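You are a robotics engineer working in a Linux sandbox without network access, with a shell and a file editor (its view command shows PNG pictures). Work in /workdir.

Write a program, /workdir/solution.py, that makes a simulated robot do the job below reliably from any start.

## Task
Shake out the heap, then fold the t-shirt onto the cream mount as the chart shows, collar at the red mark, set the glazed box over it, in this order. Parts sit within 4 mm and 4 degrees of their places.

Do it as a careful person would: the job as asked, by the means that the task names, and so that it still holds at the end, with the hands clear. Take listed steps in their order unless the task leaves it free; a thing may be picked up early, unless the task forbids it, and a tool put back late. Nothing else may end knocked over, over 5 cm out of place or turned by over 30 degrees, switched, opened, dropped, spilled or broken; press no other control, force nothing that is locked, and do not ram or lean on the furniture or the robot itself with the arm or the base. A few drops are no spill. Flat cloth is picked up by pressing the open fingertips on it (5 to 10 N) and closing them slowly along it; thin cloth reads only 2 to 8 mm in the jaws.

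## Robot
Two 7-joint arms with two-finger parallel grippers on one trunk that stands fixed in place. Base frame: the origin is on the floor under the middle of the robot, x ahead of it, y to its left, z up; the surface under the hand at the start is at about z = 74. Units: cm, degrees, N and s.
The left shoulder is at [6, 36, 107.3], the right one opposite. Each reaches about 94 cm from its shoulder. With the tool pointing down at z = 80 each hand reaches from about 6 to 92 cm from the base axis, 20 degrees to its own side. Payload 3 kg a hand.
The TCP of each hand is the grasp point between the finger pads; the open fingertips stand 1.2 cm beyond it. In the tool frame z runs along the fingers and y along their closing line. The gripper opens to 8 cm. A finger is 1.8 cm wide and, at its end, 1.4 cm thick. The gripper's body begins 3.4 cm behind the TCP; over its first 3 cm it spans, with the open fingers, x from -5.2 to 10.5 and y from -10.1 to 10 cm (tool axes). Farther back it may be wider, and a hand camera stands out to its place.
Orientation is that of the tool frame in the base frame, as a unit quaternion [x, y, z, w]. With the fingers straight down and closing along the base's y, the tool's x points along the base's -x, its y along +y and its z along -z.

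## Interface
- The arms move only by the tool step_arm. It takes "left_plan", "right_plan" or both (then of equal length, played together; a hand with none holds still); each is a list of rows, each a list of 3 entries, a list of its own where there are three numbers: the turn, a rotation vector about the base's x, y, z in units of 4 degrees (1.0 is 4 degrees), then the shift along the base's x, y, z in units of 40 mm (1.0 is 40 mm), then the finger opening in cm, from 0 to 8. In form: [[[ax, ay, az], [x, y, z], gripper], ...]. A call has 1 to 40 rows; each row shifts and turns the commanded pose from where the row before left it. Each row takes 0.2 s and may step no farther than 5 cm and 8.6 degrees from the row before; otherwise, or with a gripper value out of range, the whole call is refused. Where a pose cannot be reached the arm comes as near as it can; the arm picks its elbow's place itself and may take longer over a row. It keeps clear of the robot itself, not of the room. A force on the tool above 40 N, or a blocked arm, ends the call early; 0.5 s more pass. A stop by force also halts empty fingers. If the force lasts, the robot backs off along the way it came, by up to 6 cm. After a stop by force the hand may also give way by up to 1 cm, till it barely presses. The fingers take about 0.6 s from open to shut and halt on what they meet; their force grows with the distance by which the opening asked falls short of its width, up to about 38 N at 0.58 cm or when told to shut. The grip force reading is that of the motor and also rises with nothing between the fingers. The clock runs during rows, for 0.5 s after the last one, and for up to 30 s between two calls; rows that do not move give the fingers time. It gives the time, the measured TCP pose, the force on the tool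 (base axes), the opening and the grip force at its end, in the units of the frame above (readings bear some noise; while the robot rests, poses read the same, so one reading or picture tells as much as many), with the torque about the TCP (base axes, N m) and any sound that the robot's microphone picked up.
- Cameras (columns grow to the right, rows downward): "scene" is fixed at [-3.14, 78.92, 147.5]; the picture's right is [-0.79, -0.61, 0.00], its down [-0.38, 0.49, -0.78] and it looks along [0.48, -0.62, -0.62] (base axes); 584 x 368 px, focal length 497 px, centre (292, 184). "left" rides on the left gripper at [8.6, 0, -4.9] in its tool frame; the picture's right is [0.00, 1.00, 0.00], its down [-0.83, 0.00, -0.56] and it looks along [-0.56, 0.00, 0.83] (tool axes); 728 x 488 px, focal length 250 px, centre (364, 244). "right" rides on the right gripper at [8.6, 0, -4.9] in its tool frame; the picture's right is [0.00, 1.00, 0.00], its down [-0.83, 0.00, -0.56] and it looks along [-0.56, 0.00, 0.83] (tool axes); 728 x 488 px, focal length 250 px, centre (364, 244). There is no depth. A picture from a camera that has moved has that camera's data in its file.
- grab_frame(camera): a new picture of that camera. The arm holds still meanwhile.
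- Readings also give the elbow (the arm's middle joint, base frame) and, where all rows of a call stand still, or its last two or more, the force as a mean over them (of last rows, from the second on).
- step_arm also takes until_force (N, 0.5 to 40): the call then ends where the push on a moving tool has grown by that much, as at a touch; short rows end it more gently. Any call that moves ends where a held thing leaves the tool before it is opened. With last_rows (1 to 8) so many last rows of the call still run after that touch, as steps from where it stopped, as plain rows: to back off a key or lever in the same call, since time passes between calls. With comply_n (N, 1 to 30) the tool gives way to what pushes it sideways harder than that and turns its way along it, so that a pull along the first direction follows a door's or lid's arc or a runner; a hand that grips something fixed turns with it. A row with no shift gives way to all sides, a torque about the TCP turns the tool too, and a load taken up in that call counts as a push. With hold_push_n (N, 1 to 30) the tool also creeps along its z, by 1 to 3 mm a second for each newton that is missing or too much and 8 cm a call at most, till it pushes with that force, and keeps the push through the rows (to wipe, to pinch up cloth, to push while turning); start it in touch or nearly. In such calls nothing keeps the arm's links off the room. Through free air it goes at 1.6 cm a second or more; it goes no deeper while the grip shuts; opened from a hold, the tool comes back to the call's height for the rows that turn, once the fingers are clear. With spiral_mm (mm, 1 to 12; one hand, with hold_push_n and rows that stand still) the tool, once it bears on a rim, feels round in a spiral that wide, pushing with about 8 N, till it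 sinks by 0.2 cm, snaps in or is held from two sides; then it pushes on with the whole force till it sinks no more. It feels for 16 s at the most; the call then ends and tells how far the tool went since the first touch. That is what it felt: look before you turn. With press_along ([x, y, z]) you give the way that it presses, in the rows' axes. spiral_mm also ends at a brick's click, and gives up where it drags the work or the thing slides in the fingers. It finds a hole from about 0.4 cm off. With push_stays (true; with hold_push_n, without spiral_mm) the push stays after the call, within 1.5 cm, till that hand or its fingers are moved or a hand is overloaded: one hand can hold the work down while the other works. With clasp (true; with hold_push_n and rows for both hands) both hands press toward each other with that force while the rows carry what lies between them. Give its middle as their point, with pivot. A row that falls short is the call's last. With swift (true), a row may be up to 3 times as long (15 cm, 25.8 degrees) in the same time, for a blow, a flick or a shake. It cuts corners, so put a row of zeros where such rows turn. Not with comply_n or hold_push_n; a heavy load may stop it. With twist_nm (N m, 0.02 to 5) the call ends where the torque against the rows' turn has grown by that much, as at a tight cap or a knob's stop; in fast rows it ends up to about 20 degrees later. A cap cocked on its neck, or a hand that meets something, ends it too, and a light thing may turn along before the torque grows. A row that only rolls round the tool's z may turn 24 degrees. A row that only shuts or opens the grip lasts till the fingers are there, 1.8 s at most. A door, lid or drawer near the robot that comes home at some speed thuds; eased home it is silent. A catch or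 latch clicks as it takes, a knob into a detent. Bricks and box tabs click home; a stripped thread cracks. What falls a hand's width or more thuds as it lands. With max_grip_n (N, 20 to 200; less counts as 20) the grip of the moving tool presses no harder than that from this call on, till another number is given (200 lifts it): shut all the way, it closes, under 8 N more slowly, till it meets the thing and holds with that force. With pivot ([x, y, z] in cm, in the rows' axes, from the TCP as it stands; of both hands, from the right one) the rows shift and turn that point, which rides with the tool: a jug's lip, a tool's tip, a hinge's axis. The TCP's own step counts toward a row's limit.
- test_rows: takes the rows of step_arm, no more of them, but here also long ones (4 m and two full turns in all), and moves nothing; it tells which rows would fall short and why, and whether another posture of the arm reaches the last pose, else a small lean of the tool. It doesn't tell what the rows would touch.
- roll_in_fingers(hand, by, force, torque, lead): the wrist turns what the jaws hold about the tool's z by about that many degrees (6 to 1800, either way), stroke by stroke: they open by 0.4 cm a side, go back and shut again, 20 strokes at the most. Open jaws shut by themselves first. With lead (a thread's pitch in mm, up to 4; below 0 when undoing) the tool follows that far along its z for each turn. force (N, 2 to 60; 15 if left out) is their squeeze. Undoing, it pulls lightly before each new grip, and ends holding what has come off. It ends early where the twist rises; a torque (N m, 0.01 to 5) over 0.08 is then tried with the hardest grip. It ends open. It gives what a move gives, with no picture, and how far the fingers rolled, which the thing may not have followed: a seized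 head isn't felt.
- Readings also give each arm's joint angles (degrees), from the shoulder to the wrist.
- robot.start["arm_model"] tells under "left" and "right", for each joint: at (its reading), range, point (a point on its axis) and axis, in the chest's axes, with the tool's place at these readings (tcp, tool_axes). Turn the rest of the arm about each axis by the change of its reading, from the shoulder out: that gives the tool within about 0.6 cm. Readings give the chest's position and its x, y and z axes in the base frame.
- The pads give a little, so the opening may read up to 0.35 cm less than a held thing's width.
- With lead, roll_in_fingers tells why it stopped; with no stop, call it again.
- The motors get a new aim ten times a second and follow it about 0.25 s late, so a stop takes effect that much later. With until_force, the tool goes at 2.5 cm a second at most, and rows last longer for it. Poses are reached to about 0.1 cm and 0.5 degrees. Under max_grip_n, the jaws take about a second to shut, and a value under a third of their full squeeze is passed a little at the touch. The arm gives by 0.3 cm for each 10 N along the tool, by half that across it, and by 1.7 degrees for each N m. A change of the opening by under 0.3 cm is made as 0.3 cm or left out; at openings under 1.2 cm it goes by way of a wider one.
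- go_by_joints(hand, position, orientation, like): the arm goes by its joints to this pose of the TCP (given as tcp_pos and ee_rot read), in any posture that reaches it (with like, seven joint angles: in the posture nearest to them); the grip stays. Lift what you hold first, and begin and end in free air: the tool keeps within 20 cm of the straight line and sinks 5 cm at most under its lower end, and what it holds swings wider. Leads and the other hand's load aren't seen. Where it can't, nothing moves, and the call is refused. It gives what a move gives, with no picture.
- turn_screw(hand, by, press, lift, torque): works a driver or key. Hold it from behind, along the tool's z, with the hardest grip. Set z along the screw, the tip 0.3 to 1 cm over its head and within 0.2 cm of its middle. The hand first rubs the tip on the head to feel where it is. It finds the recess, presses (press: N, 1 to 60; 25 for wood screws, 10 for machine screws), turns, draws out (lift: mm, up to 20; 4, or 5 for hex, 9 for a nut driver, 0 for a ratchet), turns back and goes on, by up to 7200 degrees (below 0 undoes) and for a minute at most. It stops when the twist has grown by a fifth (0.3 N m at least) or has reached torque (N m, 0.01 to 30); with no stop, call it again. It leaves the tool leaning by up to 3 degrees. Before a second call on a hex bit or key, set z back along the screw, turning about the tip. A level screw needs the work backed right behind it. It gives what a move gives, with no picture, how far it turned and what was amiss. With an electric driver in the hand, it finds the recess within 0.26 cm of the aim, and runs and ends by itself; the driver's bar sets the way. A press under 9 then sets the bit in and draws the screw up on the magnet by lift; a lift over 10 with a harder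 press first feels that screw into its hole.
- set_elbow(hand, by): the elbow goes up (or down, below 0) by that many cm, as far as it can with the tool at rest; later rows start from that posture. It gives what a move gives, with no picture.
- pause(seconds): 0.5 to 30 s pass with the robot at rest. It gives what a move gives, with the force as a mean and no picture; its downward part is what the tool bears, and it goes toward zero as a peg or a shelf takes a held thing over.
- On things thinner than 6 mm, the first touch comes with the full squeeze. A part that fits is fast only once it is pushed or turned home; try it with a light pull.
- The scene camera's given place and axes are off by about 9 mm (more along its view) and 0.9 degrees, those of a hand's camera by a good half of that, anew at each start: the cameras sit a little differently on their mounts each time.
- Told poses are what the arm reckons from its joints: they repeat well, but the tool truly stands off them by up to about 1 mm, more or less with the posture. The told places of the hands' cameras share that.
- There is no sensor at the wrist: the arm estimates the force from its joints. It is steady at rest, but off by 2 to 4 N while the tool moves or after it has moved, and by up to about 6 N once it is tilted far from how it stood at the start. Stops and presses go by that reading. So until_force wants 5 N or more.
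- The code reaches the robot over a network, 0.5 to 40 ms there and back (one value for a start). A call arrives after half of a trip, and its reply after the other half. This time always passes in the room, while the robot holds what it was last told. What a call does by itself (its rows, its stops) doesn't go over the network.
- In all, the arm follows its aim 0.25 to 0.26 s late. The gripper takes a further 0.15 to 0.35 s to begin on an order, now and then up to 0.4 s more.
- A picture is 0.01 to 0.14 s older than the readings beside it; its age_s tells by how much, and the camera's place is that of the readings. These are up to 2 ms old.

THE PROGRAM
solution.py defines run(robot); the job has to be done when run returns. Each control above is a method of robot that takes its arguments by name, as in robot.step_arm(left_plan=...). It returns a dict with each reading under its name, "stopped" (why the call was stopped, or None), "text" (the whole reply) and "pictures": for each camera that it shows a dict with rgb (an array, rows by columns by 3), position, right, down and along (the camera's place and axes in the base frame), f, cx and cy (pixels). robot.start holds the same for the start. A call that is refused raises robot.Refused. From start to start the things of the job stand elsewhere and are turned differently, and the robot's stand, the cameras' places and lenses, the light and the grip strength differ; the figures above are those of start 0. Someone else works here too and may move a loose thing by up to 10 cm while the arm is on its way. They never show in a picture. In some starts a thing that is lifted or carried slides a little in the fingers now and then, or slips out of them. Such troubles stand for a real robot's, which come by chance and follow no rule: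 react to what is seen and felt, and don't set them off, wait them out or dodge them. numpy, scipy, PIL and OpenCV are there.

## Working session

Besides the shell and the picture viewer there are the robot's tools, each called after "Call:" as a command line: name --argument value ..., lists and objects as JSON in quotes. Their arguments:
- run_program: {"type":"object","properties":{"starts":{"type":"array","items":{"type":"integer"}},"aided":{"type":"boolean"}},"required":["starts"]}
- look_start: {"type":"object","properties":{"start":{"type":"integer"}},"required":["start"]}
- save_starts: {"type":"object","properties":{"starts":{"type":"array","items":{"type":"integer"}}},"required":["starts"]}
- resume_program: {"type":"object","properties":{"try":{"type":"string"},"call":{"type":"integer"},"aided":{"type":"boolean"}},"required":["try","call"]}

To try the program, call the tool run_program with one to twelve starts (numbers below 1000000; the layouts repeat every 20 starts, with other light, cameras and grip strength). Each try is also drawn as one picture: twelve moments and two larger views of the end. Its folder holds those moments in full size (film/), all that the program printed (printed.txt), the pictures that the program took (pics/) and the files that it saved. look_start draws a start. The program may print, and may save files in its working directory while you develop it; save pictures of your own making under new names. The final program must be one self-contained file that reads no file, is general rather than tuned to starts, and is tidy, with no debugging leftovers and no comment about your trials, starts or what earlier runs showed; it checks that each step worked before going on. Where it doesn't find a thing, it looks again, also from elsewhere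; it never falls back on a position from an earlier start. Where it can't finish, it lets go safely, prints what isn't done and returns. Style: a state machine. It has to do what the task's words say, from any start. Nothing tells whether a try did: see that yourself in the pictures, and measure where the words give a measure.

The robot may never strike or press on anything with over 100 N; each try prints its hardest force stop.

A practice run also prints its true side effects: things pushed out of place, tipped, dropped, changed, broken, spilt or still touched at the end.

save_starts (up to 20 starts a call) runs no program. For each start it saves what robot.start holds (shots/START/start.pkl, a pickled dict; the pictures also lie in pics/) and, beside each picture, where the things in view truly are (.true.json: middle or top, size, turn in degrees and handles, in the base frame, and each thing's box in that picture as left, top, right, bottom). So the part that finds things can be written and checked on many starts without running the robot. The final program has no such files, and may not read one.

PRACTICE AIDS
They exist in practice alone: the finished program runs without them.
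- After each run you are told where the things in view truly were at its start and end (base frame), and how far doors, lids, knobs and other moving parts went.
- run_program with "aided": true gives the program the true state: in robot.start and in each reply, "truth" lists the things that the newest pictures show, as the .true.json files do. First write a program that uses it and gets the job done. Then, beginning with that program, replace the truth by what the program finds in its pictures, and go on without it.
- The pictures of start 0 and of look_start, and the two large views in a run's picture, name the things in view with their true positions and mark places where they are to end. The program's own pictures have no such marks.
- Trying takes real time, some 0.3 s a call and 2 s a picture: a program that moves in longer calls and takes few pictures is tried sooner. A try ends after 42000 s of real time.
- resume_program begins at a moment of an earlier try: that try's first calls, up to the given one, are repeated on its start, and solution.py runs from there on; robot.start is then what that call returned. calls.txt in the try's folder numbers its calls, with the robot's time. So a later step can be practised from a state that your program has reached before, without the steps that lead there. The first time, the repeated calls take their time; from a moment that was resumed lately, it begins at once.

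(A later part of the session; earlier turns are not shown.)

```bash
cd /workdir; ls; wc -l src/*.py dev/*.py; cat src/a_base.py
```

```text
dev
pics
runs
shots
solution.py
src
src_v15
src_v18
src_v20
src_v22
start0
    93 src/a_base.py
   208 src/b_see.py
   151 src/c_cloth.py
   162 src/d_move.py
   111 src/e_job.py
   413 src/f_shirt.py
   130 src/g_box.py
    62 src/h_run.py
   113 dev/base.py
    15 dev/c.py
    20 dev/ch.py
    19 dev/chk.py
    14 dev/el.py
   269 dev/exp1.py
    36 dev/exp_b2.py
    73 dev/exp_box.py
    80 dev/exp_c.py
    87 dev/exp_dry.py
    43 dev/exp_k.py
    68 dev/exp_t.py
    13 dev/fseq.py
    13 dev/ft.py
    14 dev/ft2.py
    17 dev/gaps.py
    14 dev/heap.py
    49 dev/hooks.py
    73 dev/kin.py
     9 dev/lg.py
    24 dev/m.py
    14 dev/mflat.py
   220 dev/mock.py
    51 dev/off.py
    20 dev/pick.py
    16 dev/pk.py
    29 dev/see.py
    25 dev/seq.py
    31 dev/st.py
    11 dev/z.py
    22 dev/z2.py
  2832 total
"""Shake out a t-shirt, fold it onto the mount of a box frame and set the glazed box over it.

Units are cm, degrees, N and s, in the base frame. The shirt is spread face down on the table, with
its collar toward the robot. Its sides are folded in, and its upper half is turned over onto the
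lower one, which leaves it face up as the chart shows. Then it is drawn onto the mount.
"""
import math
from collections import Counter
from contextlib import suppress
from dataclasses import dataclass, replace
from itertools import permutations, product

import cv2
import numpy as np
from scipy.ndimage import binary_dilation, binary_fill_holes, distance_transform_edt, gaussian_filter, map_coordinates
from scipy.optimize import least_squares
from scipy.spatial.transform import Rotation as Rot
from scipy.stats import theilslopes

HANDS = ("left", "right")
SIDE = {"left": 1, "right": -1}
OTHER = {"left": "right", "right": "left"}
SHOULDER = {hand: np.array([6.0, 36.0 * side, 107.3]) for hand, side in SIDE.items()}
UP = np.array([0.0, 0.0, 1.0])

TABLE = 74.0
BACK_TOP = TABLE + 0.9
MOUNT_TOP = TABLE + 1.5
MOUNT_SIZE = (22.0, 19.0)
BOX_SIZE = (24.8, 21.8)
BOX_HEIGHT = 7.0
BOX_WALL = 1.2


class Trouble(Exception):
    """A step did not work."""


# ---------------------------------------------------------------- geometry

def about(axis, angle):
    return Rot.from_rotvec(np.asarray(axis, float) / np.linalg.norm(axis) * angle, degrees=True)


def tool(yaw=0.0, pitch=0.0, roll=0.0):
    """Fingers down, camera toward the robot. Pitch swings the tips to -x, roll to +y; then yaw."""
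    return Rot.from_euler("ZXY", [yaw, roll, pitch], degrees=True) * Rot.from_quat([0, 1, 0, 0])


def heading(angle):
    return np.array([math.cos(math.radians(angle)), math.sin(math.radians(angle))])


def angle_of(v):
    return math.degrees(math.atan2(v[1], v[0]))


def wrap(angle, period=360.0, near=0.0):
    return (angle - near + period / 2) % period - period / 2 + near


def norm(v):
    return np.linalg.norm(v, axis=-1)


def at(xy, z):
    xy = np.asarray(xy, float)[..., :2]
    return np.concatenate([xy, np.full(xy.shape[:-1] + (1,), z)], axis=-1)


@dataclass
class Rect:
    """A level rectangle whose first side runs along yaw."""
    centre: np.ndarray
    yaw: float
    size: tuple
    z: float

    @property
    def axes(self):
        return np.array([heading(self.yaw), heading(self.yaw + 90)])

    def world(self, local):
        return self.centre + np.asarray(local, float) @ self.axes

    def local(self, points):
        return (np.asarray(points, float)[..., :2] - self.centre) @ self.axes.T

    def border(self, count):
        """Points along the four sides and their outward normals, in the rectangle's own axes."""
        half, along = np.array(self.size) / 2, np.linspace(-0.88, 0.88, count)[:, None]
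        normals = np.array([[1.0, 0], [0, 1], [-1, 0], [0, -1]])
        return np.vstack([(n + along * n[::-1]) * half for n in normals]), np.repeat(normals, count, axis=0)
```

```bash
cd /workdir; cat src/d_move.py src/e_job.py
```

```text
# ---------------------------------------------------------------- motion

def pose(xy, z, yaw, pitch=0.0, roll=0.0):
    return np.array([xy[0], xy[1], z, yaw, pitch, roll], float)


def moved(start, x=0.0, y=0.0, z=0.0):
    return start + [x, y, z, 0, 0, 0]


def camera_over(xy, z, yaw=0.0, pitch=22.0):
    """The pose that puts a hand's camera at this place, with the fingers out of its view of what is below."""
    return pose(xy, z, yaw, pitch) - np.append(tool(yaw, pitch).apply([8.6, 0, -4.9]), [0, 0, 0])


def wrist(hand, where):
    """Where the wrist is, from the shoulder, when the hand has this pose."""
    return where[:3] - tool(*where[3:]).apply([0, 0, 20.7]) - SHOULDER[hand]


def within_reach(hand, wish):
    """The pose, drawn in where the arm would be stretched, or put forward where it would be cramped."""
    out = wrist(hand, wish)
    if norm(out) < 36:
        return moved(wish, x=math.sqrt(36 ** 2 - norm(out[1:]) ** 2) - out[0])
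    return moved(wish, *(out[:2] * min(0.0, math.sqrt(76 ** 2 - out[2] ** 2) / norm(out[:2]) - 1)))


class Arms:
    """Queues rows for both hands and plays them. A pose is x, y, z, yaw, pitch and roll."""

    def __init__(self, robot):
        self.robot, self.reading = robot, robot.start
        self.sent_gap = {hand: min(8.0, self.read(hand, "finger_gap")) for hand in HANDS}
        self.forget()

    def read(self, hand, name):
        return self.reading[f"{hand}_{name}"]

    def measured(self, hand):
        yaw, roll, pitch = (Rot.from_quat(self.read(hand, "ee_rot")) * tool().inv()).as_euler("ZXY", degrees=True)
        return np.array([*self.read(hand, "tcp_pos"), wrap(yaw, near=-60 * SIDE[hand]), pitch, roll])

    def elbow_out(self, hand):
        """How far the elbow stands outward of the upright plane through shoulder and wrist."""
        across = heading(angle_of(wrist(hand, self.measured(hand))) + 90 * SIDE[hand])
        return (self.read(hand, "elbow") - SHOULDER[hand])[:2] @ across

    def forget(self):
        """Drops the queued rows and goes on from where the hands are."""
        self.pose, self.gap = {hand: self.measured(hand) for hand in HANDS}, dict(self.sent_gap)
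        self.rows, self.used = [(self.pose, self.gap)], set()

    def row(self, poses, gap=None):
        self.pose = {**self.pose, **poses}
        self.gap = {hand: float(gap) if gap is not None and hand in poses else self.gap[hand] for hand in HANDS}
        self.rows.append((self.pose, self.gap))
        self.used |= set(poses)
        return self

    def line(self, poses, gap=None, step=7.0, turn=16.0):
        starts = self.pose
        changes = {hand: poses[hand] - starts[hand] for hand in poses}
        rows = max(math.ceil(max(norm(c[:3]) / step, norm(c[3:]) / turn, 0.5)) for c in changes.values())
        for share in np.arange(1, rows + 1) / rows:
            self.row({hand: starts[hand] + share * changes[hand] for hand in poses}, gap)
        return self

    def shift(self, hands, gap=None, step=7.0, **by):
        return self.line({hand: moved(self.pose[hand], **by) for hand in hands}, gap, step)

    def still(self, hands, gap=None, rows=1):
        for _ in range(rows):
            self.row({hand: self.pose[hand] for hand in hands}, gap)
        return self

    def plans(self, rows):
        """The steps from each of these rows to the next, in the units of step_arm."""
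        def step(old, new):
            turn = (tool(*new[3:]) * tool(*old[3:]).inv()).as_rotvec(degrees=True)
            return (turn / 4).tolist(), ((new[:3] - old[:3]) / 4).tolist()

        return {f"{hand}_plan": [[*step(old[hand], new[hand]), gap[hand]] for (old, _), (new, gap) in zip(rows, rows[1:])]
                for hand in self.used}

    def reachable(self):
        """Whether the queued rows could be run; they are dropped."""
        picks = np.linspace(0, len(self.rows) - 1, min(len(self.rows), 41)).round().astype(int)
        plans = self.plans([self.rows[pick] for pick in picks])
        self.forget()
        return "fall short" not in self.robot.test_rows(**plans)["text"]

    def play(self, **options):
        """Runs the queued rows; raises Trouble where they are stopped or the hands don't arrive."""
        goals = {hand: self.pose[hand] for hand in self.used}
        self.send(**options)
        if self.missed(goals):
            self.line(goals, step=3.0, turn=6.0).send()
            if self.missed(goals):
                raise Trouble("a hand did not reach its place")

    def play_or_back_out(self, hand):
        """Runs the queued rows of a hand that holds the box; where they fail, takes it back the way it came."""
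        way = [poses[hand] for poses, _ in self.rows]
        try:
            self.play()
        except Trouble:
            if self.read(hand, "finger_gap") > BOX_WALL / 2:
                for where in way[int(norm(way - self.pose[hand]).argmin())::-1]:
                    self.row({hand: where})
                self.send()
            raise

    def missed(self, goals):
        return any(norm((self.pose[h] - goal)[:3]) > 1.2 or norm((self.pose[h] - goal)[3:]) > 5 for h, goal in goals.items())

    def send(self, **options):
        """Runs the queued rows; raises Trouble where they are stopped."""
        self.sent_gap = self.gap
        for plans in [self.plans(self.rows[first:first + 41]) for first in range(0, len(self.rows) - 1, 40)]:
            swift = any(norm(turn) > 2.14 or norm(shift) > 1.24 for plan in plans.values() for turn, shift, _ in plan)
            self.call(self.robot.step_arm, **plans, **options, **({"swift": True} if swift else {}))

    def take_posture(self, hand, like):
        """Brings the arm's joints near to these angles, with the hand where it is or close by."""
        for offset in ((0, 0, 0), (0, 3 * SIDE[hand], 4), (-3, 0, 7)):
            where = moved(self.pose[hand], *offset)
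            with suppress(Trouble):
                return self.call(self.robot.go_by_joints, hand=hand, position=where[:3].tolist(),
                                 orientation=tool(*where[3:]).as_quat().tolist(), like=like)

    def call(self, control, **arguments):
        try:
            self.reading = control(**arguments)
        except self.robot.Refused as refusal:
            raise Trouble(str(refusal)) from refusal
        finally:
            self.forget()
        if self.reading["stopped"]:
            raise Trouble(self.reading["stopped"])


@dataclass
class Bite:
    """A pinch of cloth: one finger presses on the spot, and the other starts outward of it."""
    spot: np.ndarray
    outward: float
    yaw: float  # of the two ways round for the hand, the one nearer to this is taken
    lean: float = 0.0
    opening: float = 4.0
    layers: int = 2
    tilt: float = 1.4
    floor: float = TABLE

    def pose(self, lift=0.0):
        """The open hand just above the cloth, tilted so that the outer finger reaches the lowest layer."""
        yaw = wrap(self.outward - 90, 180, self.yaw)
        roll = -self.tilt * (heading(self.outward) @ heading(yaw + 90))
        xy = self.spot + self.opening / 2 * heading(self.outward)
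        return pose(xy, self.floor + 1.7 + 0.15 * self.layers + lift, yaw, self.lean, roll)


# ---------------------------------------------------------------- the job

ELBOW_UP = [-7, -12, 0, 125, 0, 67, -7]  # joint angles, alike for both arms
ELBOW_OUT = [-50, 35, 72, 136, -50, 44, 59]
CARRY_PITCH = 10.0  # leaning the hand keeps the elbow from folding to its limit
GRIPPER_BODY = [(x, y, -3.4) for x, half in ((-5.2, 10), (3.5, 10), (10.5, 5)) for y in np.linspace(-half, half, 21)]
SHUT_DRAG = 1.65  # shutting fingers draw the whole shirt along by this much
LENGTHWISE = 0  # the shirt was laid by its hem, with its collar toward the robot
CROSSWISE = 180  # it was laid by two tips, with its lowest corner toward the robot
MOST_PINCHES = 55
MOST_FAILURES = 10  # of one state in a row
MOST_VISITS = {"park_box": 12, "set_box": 5, "reset_box": 3}


def grip_height(pitch):
    """How far above the rim the TCP stays, so that the inner finger clears the glass."""
    return 0.15 + 0.8 * math.sin(math.radians(pitch))


class Job:
    """Each state is a method that does one step, checks it and returns the next state."""

    def __init__(self, robot):
        self.robot, self.arms = robot, Arms(robot)
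        self.fix, self.gains = {hand: np.zeros(6) for hand in HANDS}, {hand: 1.0 for hand in HANDS}
        self.tail = None  # the direction in which the shirt's lowest corner came to lie
        self.middle = 0.0  # the y of the work place
        self.pinches = self.spreads = self.hem_tries = self.nudges = self.strokes = 0
        self.failed = Counter()  # by state, since it last worked

    # ---- looking

    def view(self, hand):
        return View(self.robot.grab_frame(camera=hand)["pictures"][hand], self.fix[hand], self.gains[hand])

    def travel(self, poses, gap=None):
        """Queues a way to these poses that stays above what stands on the table."""
        arms, safe = self.arms, TABLE + 13
        low = [hand for hand in poses if arms.pose[hand][2] < safe - 1]
        if low:
            arms.line({hand: within_reach(hand, moved(arms.pose[hand], z=safe - arms.pose[hand][2])) for hand in low}, step=4.5)
        arms.line({hand: within_reach(hand, moved(p, z=max(0.0, safe - p[2]))) for hand, p in poses.items()}, gap)
        if any(p[2] < safe for p in poses.values()):
            arms.line(poses, step=4.5)
        return arms

    def untwist(self):
        """Takes an arm that has wound itself up back to its plain posture, high above the table."""
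        arms, high = self.arms, {hand: pose((54, 42 * side), TABLE + 37, 0) for hand, side in SIDE.items()}

        def wound():
            return [hand for hand in HANDS if np.abs(arms.read(hand, "joint angles")[2:5:2]).max() > 45 or arms.elbow_out(hand) < -4]

        if wound():
            self.travel(high).send()
        for hand in wound():
            arms.take_posture(hand, ELBOW_UP)

    def spread_elbows(self):
        """Brings both hands over the work place with the elbows swung outward, so that they can work close together."""
        self.travel(self.pair_at(self.front + 27, TABLE + 14, 32)).play()
        for hand in HANDS:
            if abs(self.arms.elbow_out(hand) - 17) > 3:
                self.arms.take_posture(hand, ELBOW_OUT)

    def look(self, hand, where, gap=8, **others):
        self.travel({hand: within_reach(hand, where), **others}, gap).still([hand]).send()
        return self.view(hand)

    def look_at(self, hand, xy, height, **others):
        """A picture from above a place; one that is far off is seen aslant."""
        ahead = max(0.0, xy[0] - 56)
        return self.look(hand, camera_over((xy[0] - ahead, xy[1]), TABLE + height, pitch=22 - ahead / 2), **others)

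    def find(self, hand, finder, near, height, name, **others):
        """Looks for a rectangle from above a place, then from round about it; returns it and the view."""
        for offset in ((0, 0), (4, 12), (4, -12), (-8, 0)):
            view = self.look_at(hand, np.add(near, offset), height, **others)
            rect = finder(view)
            if rect:
                return rect, view
        raise Trouble(f"the {name} is not to be seen")

    def calibrate(self, hand, finder, near, name):
        """Learns how the hand's camera sits from four views of a rectangle; returns that and the views."""
        rect, first = self.find(hand, finder, near, 44, name)
        aside = 2.0 * (self.failed["survey"] % 4)
        views = [first] + [self.look(hand, camera_over(rect.centre + offset - aside, rect.z + height + aside, -SIDE[hand] * yaw))
                           for yaw, height, offset in ((170, 31, (2, -6)), (85, 25, (5, 0)), (0, 31, (-3, 7)))]
        found = next(filter(None, (fit_camera(views, rect, finder, along) for along in (0, 1.3, -1.3))), None)
        if not found:
            raise Trouble(f"the {hand} camera's views do not agree")
        self.fix[hand], rect = found
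        self.gains[hand] = self.gains[hand] * colour_gains(views, rect)
        return rect, [View(view.picture, self.fix[hand], self.gains[hand]) for view in views]

    def survey(self):
        starts = {"left": (45, 55), "right": (45, -8)}
        self.travel({hand: camera_over(xy, TABLE + 44) for hand, xy in starts.items()}, gap=8).play()
        mount, _ = self.calibrate("left", find_mount, starts["left"], "mount")
        self.mount = replace(mount, yaw=wrap(mount.yaw, 180))
        self.box, views = self.calibrate("right", find_box, starts["right"], "box")
        self.front, self.right, self.back = table_edges(views)
        if not (self.front < self.mount.centre[0] - 8 and self.back > self.front + 55 and self.right < self.box.centre[1] - 6):
            raise Trouble("the table's edges are not to be seen")
        self.middle = max(self.right + 22.5, 0.0)
        self.bay = np.array([self.front + 30, self.right + 12])
        self.shirt_y = self.mount.centre[1] - 33
        return self.park_box
```

```bash
cd /workdir; cat src/f_shirt.py
```

```text
    # ---- handling cloth

    def rest(self, hand):
        return {hand: pose((self.front + 22, self.middle + 44 * SIDE[hand]), TABLE + 30, 0)}

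    def see_shirt(self, height=0.4):
        """The shirt's outline from above where it was left, else from other places along the table."""
        for y in (self.shirt_y, self.middle + 30, self.middle, self.mount.centre[1]):
            hand = "left" if y > self.middle + 12 else "right"
            view = self.look(hand, camera_over((self.front + 15, y), TABLE + 38), **self.rest(OTHER[hand]))
            shape = Shape(view, TABLE + height, self.far + 2)
            if shape.whole:
                self.shirt_y = y
                return shape
        raise Trouble("the shirt is not to be seen")

    def overreach(self, *poses):
        """By how much a hand in these poses would reach into the chart or the parked box."""
        x, y, z = np.vstack([where[:3] + tool(*where[3:]).apply(GRIPPER_BODY) for where in poses]).T
        limit = self.far + 0.36 * (z - TABLE)
        at_box = (z < self.box.z + 0.6) & (y < self.box.centre[1] + BOX_SIZE[0] / 2 + 2)
        limit = np.where(at_box, np.minimum(limit, self.box.centre[0] - BOX_SIZE[1] / 2), limit)
        return np.where(y < self.mount.centre[1] - 4, x + 1.0 - limit, -100.0).max()

    def drawn_in(self, bite):
        """The bite, moved toward the robot where the hand would otherwise reach too far."""
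        return replace(bite, spot=bite.spot - [max(0.0, self.overreach(bite.pose(lift=-0.6))), 0])

    def approach(self, bites):
        """Queues the way to above the bites; two hands come in from their own sides."""
        arms, hovers = self.arms, {hand: bite.pose(lift=6) for hand, bite in bites.items()}
        opening = max(bite.opening for bite in bites.values())
        if len(bites) == 1:
            (hand, hover), = hovers.items()
            return self.travel({hand: moved(hover, z=6), **self.rest(OTHER[hand])}, opening).line(hovers)
        apart = max(0.0, 13 - (hovers["left"] - hovers["right"])[1] / 2)
        arms.line({hand: within_reach(hand, moved(p, y=apart * SIDE[hand], z=2)) for hand, p in hovers.items()}, opening, 4.9, 8.5)
        return arms.line(hovers, step=4, turn=8)

    def choose(self, options, then=None):
        """The first set of bites that the hands can reach, together with the move that is to follow."""
        options = [bites for bites in options if self.overreach(*(bite.pose(lift=-0.6) for bite in bites.values())) < 0.1]
        self.untwist()
        if any(len(bites) == 2 for bites in options):
            self.spread_elbows()
        for bites in options:
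            self.approach(bites).line({hand: bite.pose(lift=-0.6) for hand, bite in bites.items()})
            if then:
                then()
            if self.arms.reachable():
                return bites
        raise Trouble("the hands can't get at the cloth")

    def pinch(self, bites, shape=None):
        """Presses the fingers on the cloth and shuts them slowly; with a shape, first checks that it still lies so."""
        arms, hands = self.arms, list(bites)
        self.pinches += 1
        self.approach(bites)
        if shape:
            arms.still(hands).play()
            if not all(shape.matches(self.view(hand), bite.spot) for hand, bite in bites.items()):
                raise Trouble("the shirt is no longer where it was seen")
        arms.line({hand: bite.pose(lift=1.5) for hand, bite in bites.items()}, step=3.5)
        arms.line({hand: bite.pose() for hand, bite in bites.items()}).play()
        arms.still(hands, rows=3)
        for gap in np.linspace(arms.gap[hands[0]], 0, 7)[1:]:
            arms.still(hands, gap)
        try:
            arms.still(hands).send(hold_push_n=7)
        except Trouble:  # a stop by force halts the fingers
            arms.shift(hands, z=0.2).still(hands, gap=0).send()
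        self.check_hold(hands)

    def check_hold(self, hands):
        if any(self.arms.read(hand, "finger_gap") < 0.08 for hand in hands):
            raise Trouble("the cloth is not between the fingers")

    def leave(self, hands, wipe=(), opening=2.6):
        """Queues rows that open the fingers a little, wipe the pinched edge flat, and take the hands up and apart."""
        arms, apart = self.arms, 9 * (len(hands) - 1)
        arms.still(hands, gap=opening).line({hand: moved(arms.pose[hand], *wipe) for hand in hands}, step=1.3).shift(hands, step=1.5, z=3)
        return arms.line({hand: within_reach(hand, moved(arms.pose[hand], y=apart * SIDE[hand], z=8)) for hand in hands}, step=4.9)

    def let_go(self, hands, wipe=(), opening=2.6):
        self.check_hold(hands)
        self.leave(hands, wipe, opening).send()

    def let_go_aside(self):
        """Opens the left hand while its inner finger stays put, so that the folded shirt is not pushed back."""
        start = self.arms.pose["left"]
        for gap in range(1, 7):
            self.arms.row({"left": moved(start, *(gap / 2 * heading(start[3] + 90)), 0.1 * gap)}, gap)
        self.leave(["left"], opening=6).send()

    def press_slide(self, hand, start, xy, yaw):
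        """Presses the open fingertips on folded cloth and slides it: a little too far and back, as its layers give."""
        arms, beyond = self.arms, xy + 0.5 * (xy - start[:2]) / max(norm(xy - start[:2]), 0.3)
        self.untwist()
        self.travel({hand: moved(start, z=3), **self.rest(OTHER[hand])}, gap=8).line({hand: start}, step=1.2).play()
        arms.still([hand], rows=3)
        for place in (beyond, xy):
            arms.still([hand]).line({hand: pose(place, arms.pose[hand][2], yaw)}, step=0.4, turn=2)
        arms.still([hand], rows=2).send(hold_push_n=8)
        arms.shift([hand], step=2, z=4).play()

    def shake(self, hands):
        self.arms.still(hands)
        for way in (5, -10, 10, -5):
            self.arms.row({hand: moved(self.arms.pose[hand], z=way) for hand in hands})
        self.arms.still(hands).play()
        self.check_hold(hands)

    def loose_bites(self, hand, tip, pointing):
        """Ways to pinch up a tip of the cloth, with what each costs in straying from the best one."""
        spot = tip - 3.2 * heading(pointing)
        spot[0] = max(spot[0], self.front + 2)
        for yaw in (0, 45, 90, 135):
            outward = wrap(90 - yaw * SIDE[hand], 180, pointing)
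            bite = self.drawn_in(Bite(spot, outward, -yaw * SIDE[hand], opening=4.5, floor=self.floor_at(spot)))
            yield abs(outward - pointing) + 0.4 * yaw + 20 * norm(bite.spot - spot), bite

    def pair_at(self, x, z, span, yaw=0.0, lean=0.0):
        """Both hands side by side over the middle of the work place; lean takes the wrists away from the robot."""
        pitch, roll = lean * heading(yaw)
        return {hand: pose((x, self.middle + side * span / 2), z, -side * yaw, pitch, -side * roll) for hand, side in SIDE.items()}

    def farthest_pair(self, limit, *rest):
        """The pair of poses at this x, or as far out as the chart and the box allow."""
        return self.pair_at(limit - max(0.0, self.overreach(*self.pair_at(limit, *rest).values())), *rest)

    def hang_pair(self, x, z, stretch, yaw, lean):
        """Queues the way up to where the cloth hangs between the hands; returns the distance between them."""
        arms = self.arms
        span = norm((arms.pose["left"] - arms.pose["right"])[:2]) + stretch
        arms.shift(HANDS, step=3.5, x=max(0.0, 31 - min(p[0] for p in arms.pose.values())), z=6)
        arms.line(self.pair_at(x, z, span, yaw, lean))
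        return span

    # ---- spreading the shirt

    def sort_out(self):
        """Looks at the shirt and picks the move that brings it nearer to lying flat and face down."""
        self.shape = shape = self.see_shirt(1.5 if self.tail is None else 0.6)
        self.folds, self.nudges = {}, 0
        if self.tail is None:
            return self.shake_out
        if self.tail == LENGTHWISE:
            if self.lies_flat(shape):
                return self.turn_over if shape.star > 2 else self.fold_sides
            self.tips = [shape.corner(250), shape.corner(110)]
        else:
            self.hem = self.tail == CROSSWISE and shape.hem()
            if self.hem and self.hem_tries < 2:
                return self.lay_by_hem
            tip = shape.corner(self.tail)
            other = shape.outline[norm(shape.outline - tip[0]).argmax()]
            self.tips = sorted([tip, shape.corner(angle_of(other - tip[0]), other)], key=lambda corner: corner[0][1])
        return self.spread if self.spreads < 3 and norm(self.tips[0][0] - self.tips[1][0]) > 28 else self.shake_out

    def lies_flat(self, shape):
        self.frame, short, misfit = fit_shirt(shape, {}, self.front)
        sleeves = shape.extent(self.frame, 1, 17, 34)
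        return (max(misfit) < 1.5 and abs(short) < 2.5 and abs(self.frame.yaw - 180) < 12
                and min(-sleeves[0], sleeves[1]) > SHIRT_HALF_WIDTH + 1.4)

    def shake_out(self):
        """Lifts the shirt by a tip, shakes it and trails it along the table, so that its lowest corner comes out."""
        arms, shape = self.arms, self.shape
        ways = [self.tail] if self.tail else (90, 135, 180, 225, 270)
        tip, pointing = max((shape.corner(way) for way in ways), key=lambda corner: norm(corner[0] - shape.centre))
        hand = "left" if tip[1] > self.middle else "right"
        options = sorted(self.loose_bites(hand, tip, pointing), key=lambda option: option[0])
        self.pinch(self.choose({hand: bite} for _, bite in options))
        side, x = SIDE[hand], self.front + 17
        self.spreads, self.hem_tries, self.tail = 0, 0, 90 * side
        arms.line({hand: moved(arms.pose[hand], x=0.3 * (x - arms.pose[hand][0]), z=12)}, step=4)
        arms.line({hand: pose((x, self.middle + 22 * side), TABLE + 45, -60 * side, 15)})
        self.shake([hand])
        self.shirt_y = self.middle
        arms.shift([hand], z=-4).line({hand: pose((x, self.middle - 18 * side), TABLE + 2.5, -90 * side)}, step=5.5).play()
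        self.let_go([hand])
        return self.sort_out

    def spread(self):
        """Hangs the shirt from its last lowest corner and the one farthest from that; in the end these are the sleeves."""
        arms, (right, left) = self.arms, self.tips
        options = sorted(product(self.loose_bites("left", *left), self.loose_bites("right", *right)), key=lambda o: o[0][0] + o[1][0])
        self.spreads += 1

        def hang():
            return self.hang_pair(self.front + 16, TABLE + 37, 1.2, 0, 10)

        self.pinch(self.choose(({"left": a, "right": b} for (_, a), (_, b) in options), hang))
        self.hem_tries, self.tail, span = 0, CROSSWISE, hang()
        self.shake(HANDS)
        self.shirt_y = self.middle
        arms.line(self.pair_at(self.front + 2, TABLE + 28, span, lean=25)).still(HANDS)
        arms.line(self.farthest_pair(self.front + 28.5, TABLE + 2.5, span, 0, 5), step=4.5).play()
        self.let_go(HANDS)
        return self.sort_out

    def hem_bites(self, depth):
        corners, outward = self.hem
        corners = sorted(corners, key=lambda tip: -tip[1])
        for hand, tip, other in zip(HANDS, corners, corners[::-1]):
            along = wrap(angle_of(tip - other), near=outward)
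            spot = tip - depth * heading(outward) - 1.5 * heading(along)
            spot[0] = max(spot[0], self.front + 1.3)
            yield hand, Bite(spot, outward, -90 * SIDE[hand], opening=depth + 1.2)

    def lay_by_hem(self):
        """Hangs the shirt from its hem, shakes it and lays it away from the robot."""
        arms, yaw = self.arms, 90
        self.hem_tries += 1

        def hang():
            return self.hang_pair(self.front + 13, TABLE + 39, 0.7, yaw, 15)

        def lay(span):
            end = self.farthest_pair(self.front + 32, TABLE + 2.3, span, yaw, -18)
            start = max(19.5, end["left"][0] - 31)
            arms.line(self.pair_at(start, TABLE + 36, span, yaw, 25), step=4).still(HANDS)
            arms.line(self.pair_at(start + 8, TABLE + 25, span, yaw, 22), step=4)
            return arms.line(end, step=4)

        self.pinch(self.choose((dict(self.hem_bites(depth)) for depth in (2.5, 4)), lambda: lay(hang())))
        self.spreads, self.tail, span = 0, LENGTHWISE, hang()
        self.shake(HANDS)
        lay(span).play()
        self.let_go(HANDS)
        return self.sort_out

    def side_bites(self, side):
        """Ways to take one side of the flat shirt: one hand at the sleeve's tip, the other at the hem's corner."""
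        shape, frame = self.shape, self.frame
        outward, own = frame.yaw + 90 * side, "right" if side > 0 else "left"

        def spot(v, depth):
            return frame.world((v, shape.extent(frame, 1, v - 1, v + 1)[side > 0] - side * depth))

        tip = shape.corner(outward, frame.world((24, side * 18)), 9)[0]
        sleeve = Bite(spot(np.clip(frame.local(tip)[0], 22.5, 26), 2.8), outward, 0, opening=3.6)
        for hand, lean in product((own, OTHER[own]), (10, 17, 3)):
            yield {hand: sleeve, OTHER[hand]: self.drawn_in(Bite(spot(2.0, 2.3), outward, 0, lean, 3.6))}

    def turn_side(self, side, aside):
        """Queues the way of the pinched side: up till the shirt hangs, and down toward the other side."""
        arms, hangs, ends, high = self.arms, {}, {}, TABLE + 24.5 - 1.5 * (self.failed["turn_over"] % 4)
        hem = self.front + 32 - max(0.0, self.overreach(pose((self.front + 30, self.middle), TABLE + 2, 0, 10)))
        for hand, start in arms.pose.items():
            v, u = self.frame.local(start) * [1, side] - [0, 1.8]
            hangs[hand] = pose((hem - v, self.middle - side * aside), high + u, 0, np.interp(hem - v, [30, 36, 45], [12, 0, 8]))
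            ends[hand] = pose((hem - v, self.middle + side * (22 - aside + u)), TABLE + 2.1, 0, min(start[4], 10))
        return arms.shift(HANDS, step=3.5, z=5).line(hangs, step=5.5).still(HANDS).line(ends, step=4)

    def turn_over(self):
        """The shirt lies face up: lifts it by its left side and lays it down toward the right."""
        wipe = (0, -2.5)
        self.pinch(self.choose(self.side_bites(-1), lambda: self.turn_side(-1, 18) and self.leave(HANDS, wipe)), self.shape)
        self.turn_side(-1, 18).play()
        self.let_go(HANDS, wipe)
        return self.sort_out

    # ---- folding

    def fold_over(self, crease, inward, landing, lean=0.0):
        """Queues arcs that carry the pinched cloth over a crease to its mirror image, ending at the landing height."""
        starts = self.arms.pose
        radii = {hand: (crease - start[:2]) @ heading(inward) for hand, start in starts.items()}
        rows = max(8, math.ceil(1.1 * max(radii.values())))
        for share in np.arange(1, rows + 1) / rows:
            cos, sin = heading(180 * share)
            self.arms.row({hand: starts[hand] + [*(radius * max(2 * share, 1 - cos) * heading(inward)),
                                                 0.8 * radius * sin + (landing - starts[hand][2]) * min(1, 3 * share),
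                                                 0, 0, SIDE[hand] * lean * max(0.0, 2 * share - 1)]
                           for hand, radius in radii.items()})
        return self.arms

    def fold_sides(self):
        """Folds one side in with its sleeve, the better spread one first."""
        self.shape = shape = self.see_shirt()
        self.frame, self.short, misfit = frame, _, _ = fit_shirt(shape, self.folds, self.front)
        reach = dict(zip((-1, 1), np.abs(shape.extent(frame, 1, 0, SHIRT_LENGTH))))
        if max(misfit) > 2.2 or abs(self.short) > 3 + 2 * self.nudges or any(reach[side] > half + 2.2 for side, half in self.folds.items()):
            return self.sort_out
        if len(self.folds) == 2:
            return self.slide_strip if self.overhang() > 0.3 and self.nudges < 3 else self.fold_top
        side = -next(iter(self.folds)) if self.folds else max(reach, key=reach.get)
        outward, half = heading(frame.yaw + 90 * side), FOLDED_SIZE[1] / 2
        if self.folds:  # takes the shirt back to the middle of the work place
            pull = np.clip((self.middle - frame.world((17, 0))[1]) * outward[1] - 1, 0, 6)
        else:  # draws a tucked sleeve out from under the other side
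            pull = 6.0 * (reach[-side] < 17)

        def fold():
            self.arms.shift(HANDS, step=1.5, x=pull * outward[0], y=pull * outward[1], z=0.1 * pull)
            crease = frame.world((0, side * (half + SHUT_DRAG + 0.93 * pull)))
            return self.fold_over(crease, angle_of(-outward), TABLE + 2.1 + 0.3 * len(self.folds))

        self.pinch(self.choose(self.side_bites(side), lambda: fold() and self.leave(HANDS, -3 * outward)), shape)
        self.folds[side] = half
        fold().play()
        self.let_go(HANDS, -3 * outward)
        return self.fold_sides

    def top_bites(self, lean):
        """A bite at each upper corner of the strip, where all its layers end together."""
        shape, frame, depth = self.shape, self.frame, 4.0
        low, high = shape.extent(frame, 1, 27 - self.short, 30 - self.short)
        for hand, across in zip(HANDS, (low + 1, high - 1)):
            v = shape.extent(frame, 0, across - 0.4, across + 0.4)[1] - depth
            yield hand, Bite(frame.world((v, across)), frame.yaw, -90 * SIDE[hand], -lean, depth + 1.2, layers=4, tilt=5)

    def overhang(self):
        """By how much the outer fingers would stand beyond the table's edge, where they can't lift the cloth."""
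        return self.front + 0.9 - min(bite.spot[0] - bite.opening for _, bite in self.top_bites(0))

    def slide_strip(self):
        """Slides the strip away from the table's edge."""
        spot, yaw = self.frame.world((14, 0)), self.frame.yaw - 180
        self.nudges += 1
        self.press_slide("left" if spot[1] > self.middle else "right", pose(spot, TABLE + 2.1, yaw),
                         spot + (self.overhang() + 0.4) * heading(yaw), yaw)
        return self.fold_sides

    def fold_top(self):
        """Turns the upper half over onto the lower one. To stay clear of the chart, the strip is first drawn
        back, and the hands lean as they land."""
        arms, frame, landing, lean = self.arms, self.frame, TABLE + self.LAND, 18
        inward = -heading(frame.yaw)
        crease, wipe = frame.world((SHIRT_LENGTH - self.short - FOLDED_SIZE[0] + 2.6, 0)), (*(5.5 * inward), self.RISE)

        def fold():
            ends = [moved(p, *wipe) + [*(2 * ((crease - p[:2]) @ inward) * inward), landing - p[2], 0, 0, lean * SIDE[hand]]
                    for hand, p in arms.pose.items()]
            back = -inward * max(1.5, self.overreach(*ends))
            arms.shift(HANDS, step=1.3, x=back[0], y=back[1], z=0.4)
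            return self.fold_over(crease + back, frame.yaw + 180, landing, lean)

        options = (dict(self.top_bites(apart)) for apart in (2, 5, 8, 12))
        self.pinch(self.choose(options, lambda: fold() and self.leave(HANDS, wipe)), self.shape)
        fold().play()
        self.let_go(HANDS, wipe, opening=self.OPEN)
        self.strokes = 0
        return self.smooth_collar

    def smooth_collar(self):
        """Measures whether the collar lies flat; where the pinch has left it curled back, strokes it down."""
        packet, neat = fit_packet(self.see_shirt(1.5), 0)
        hand = "left" if packet.centre[1] > self.middle + 6 else "right"
        views = [self.look(hand, camera_over(packet.centre - (back, 0), TABLE + 26), **self.rest(OTHER[hand])) for back in (9, 1)]
        if collar_height(views, packet, TABLE) < 3.2 and (neat or self.strokes):
            return self.carry_shirt
        if self.strokes >= 3:
            return self.sort_out
        start, end = (pose(packet.world((packet.size[0] / 2 + v, 0)), TABLE + height - 0.3 * self.strokes, packet.yaw, -13)
                      for v, height in ((-9, 4.1), (3, 3.6)))
        self.strokes += 1
        self.travel({hand: moved(start, z=3)}, gap=7).line({hand: start}, step=1.5)
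        self.arms.line({hand: moved(end, x=-max(0.0, self.overreach(end)))}, step=1.5).shift([hand], step=2, z=4).play()
        return self.smooth_collar

    def see_mount(self):
        mount, view = self.find("left", find_mount, self.mount.centre, 31, "mount", **self.rest("right"))
        self.mount = replace(mount, yaw=wrap(mount.yaw, 180))
        return view

    def floor_at(self, spot):
        return MOUNT_TOP if (np.abs(self.mount.local(spot)) < np.array(MOUNT_SIZE) / 2 + 4).all() else TABLE

    def carry_shirt(self):
        """Draws the folded shirt by its side along the table and up onto the mount; lifted, it would fall open."""
        arms, shape = self.arms, self.see_shirt(1.5)
        packet, neat = fit_packet(shape, 0)
        if not neat:
            return self.sort_out
        self.see_mount()
        along = -0.4 - self.failed["carry_shirt"] % 4
        held = np.array([along, shape.extent(packet, 1, along - 1, along + 1)[1] - self.DEPTH])
        spot, goal = packet.world(held), self.mount.world(held + [0.3, 0.5])
        bite = Bite(spot, packet.yaw + 90, 0, opening=self.DEPTH + 1, layers=7, tilt=self.TILT, floor=self.floor_at(spot))
        self.pinch(self.choose([{"left": bite}]), shape)
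        arms.shift(["left"], step=0.3, z=0.5).play()
        if arms.read("left", "finger_gap") < 0.32:
            self.let_go_aside()
            raise Trouble("only the upper half of the folded shirt is between the fingers")
        for before, height, step in ((40, 3.6, 2.0), (24, 4.4, 2.5), (12, 5.1, 1.5), (-0.3, 4.7, 1.5), (0, 3.8, 0.7)):
            if before <= 0 or goal[1] - before > spot[1] + 6:
                arms.line({"left": pose(goal - (0, before), TABLE + height, self.mount.yaw)}, step=step)
        self.shirt_y, self.nudges = (spot[1] + goal[1]) / 2, 0
        arms.play()
        self.shirt_y = self.mount.centre[1]
        self.check_hold(["left"])
        self.let_go_aside()
        return self.centre_shirt

    def centre_shirt(self):
        """Checks the folded shirt on the mount, and slides it till it lies square in the middle."""
        shape = Shape(self.see_mount(), MOUNT_TOP + 1.5, self.mount.centre[0] + 15)
        if not shape.whole or shape.centre[1] < self.mount.centre[1] - 6:
            return self.carry_shirt
        packet, neat = fit_packet(shape, self.mount.yaw)
        goal = self.mount.world((0.3, 0))
        off, askew = norm(packet.centre - goal), abs(packet.yaw - self.mount.yaw)
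        slack = 1 + self.nudges // 3
        if neat and off < 0.3 * slack and askew < 2.5 * slack:
            return self.fetch_box
        if self.nudges >= (7 if neat else 2):
            return self.sort_out
        self.nudges += 1
        self.press_slide("left", pose(packet.world((-2.5, 0)), MOUNT_TOP + 2.4, packet.yaw), goal - 2.5 * self.mount.axes[0], self.mount.yaw)
        return self.centre_shirt
```

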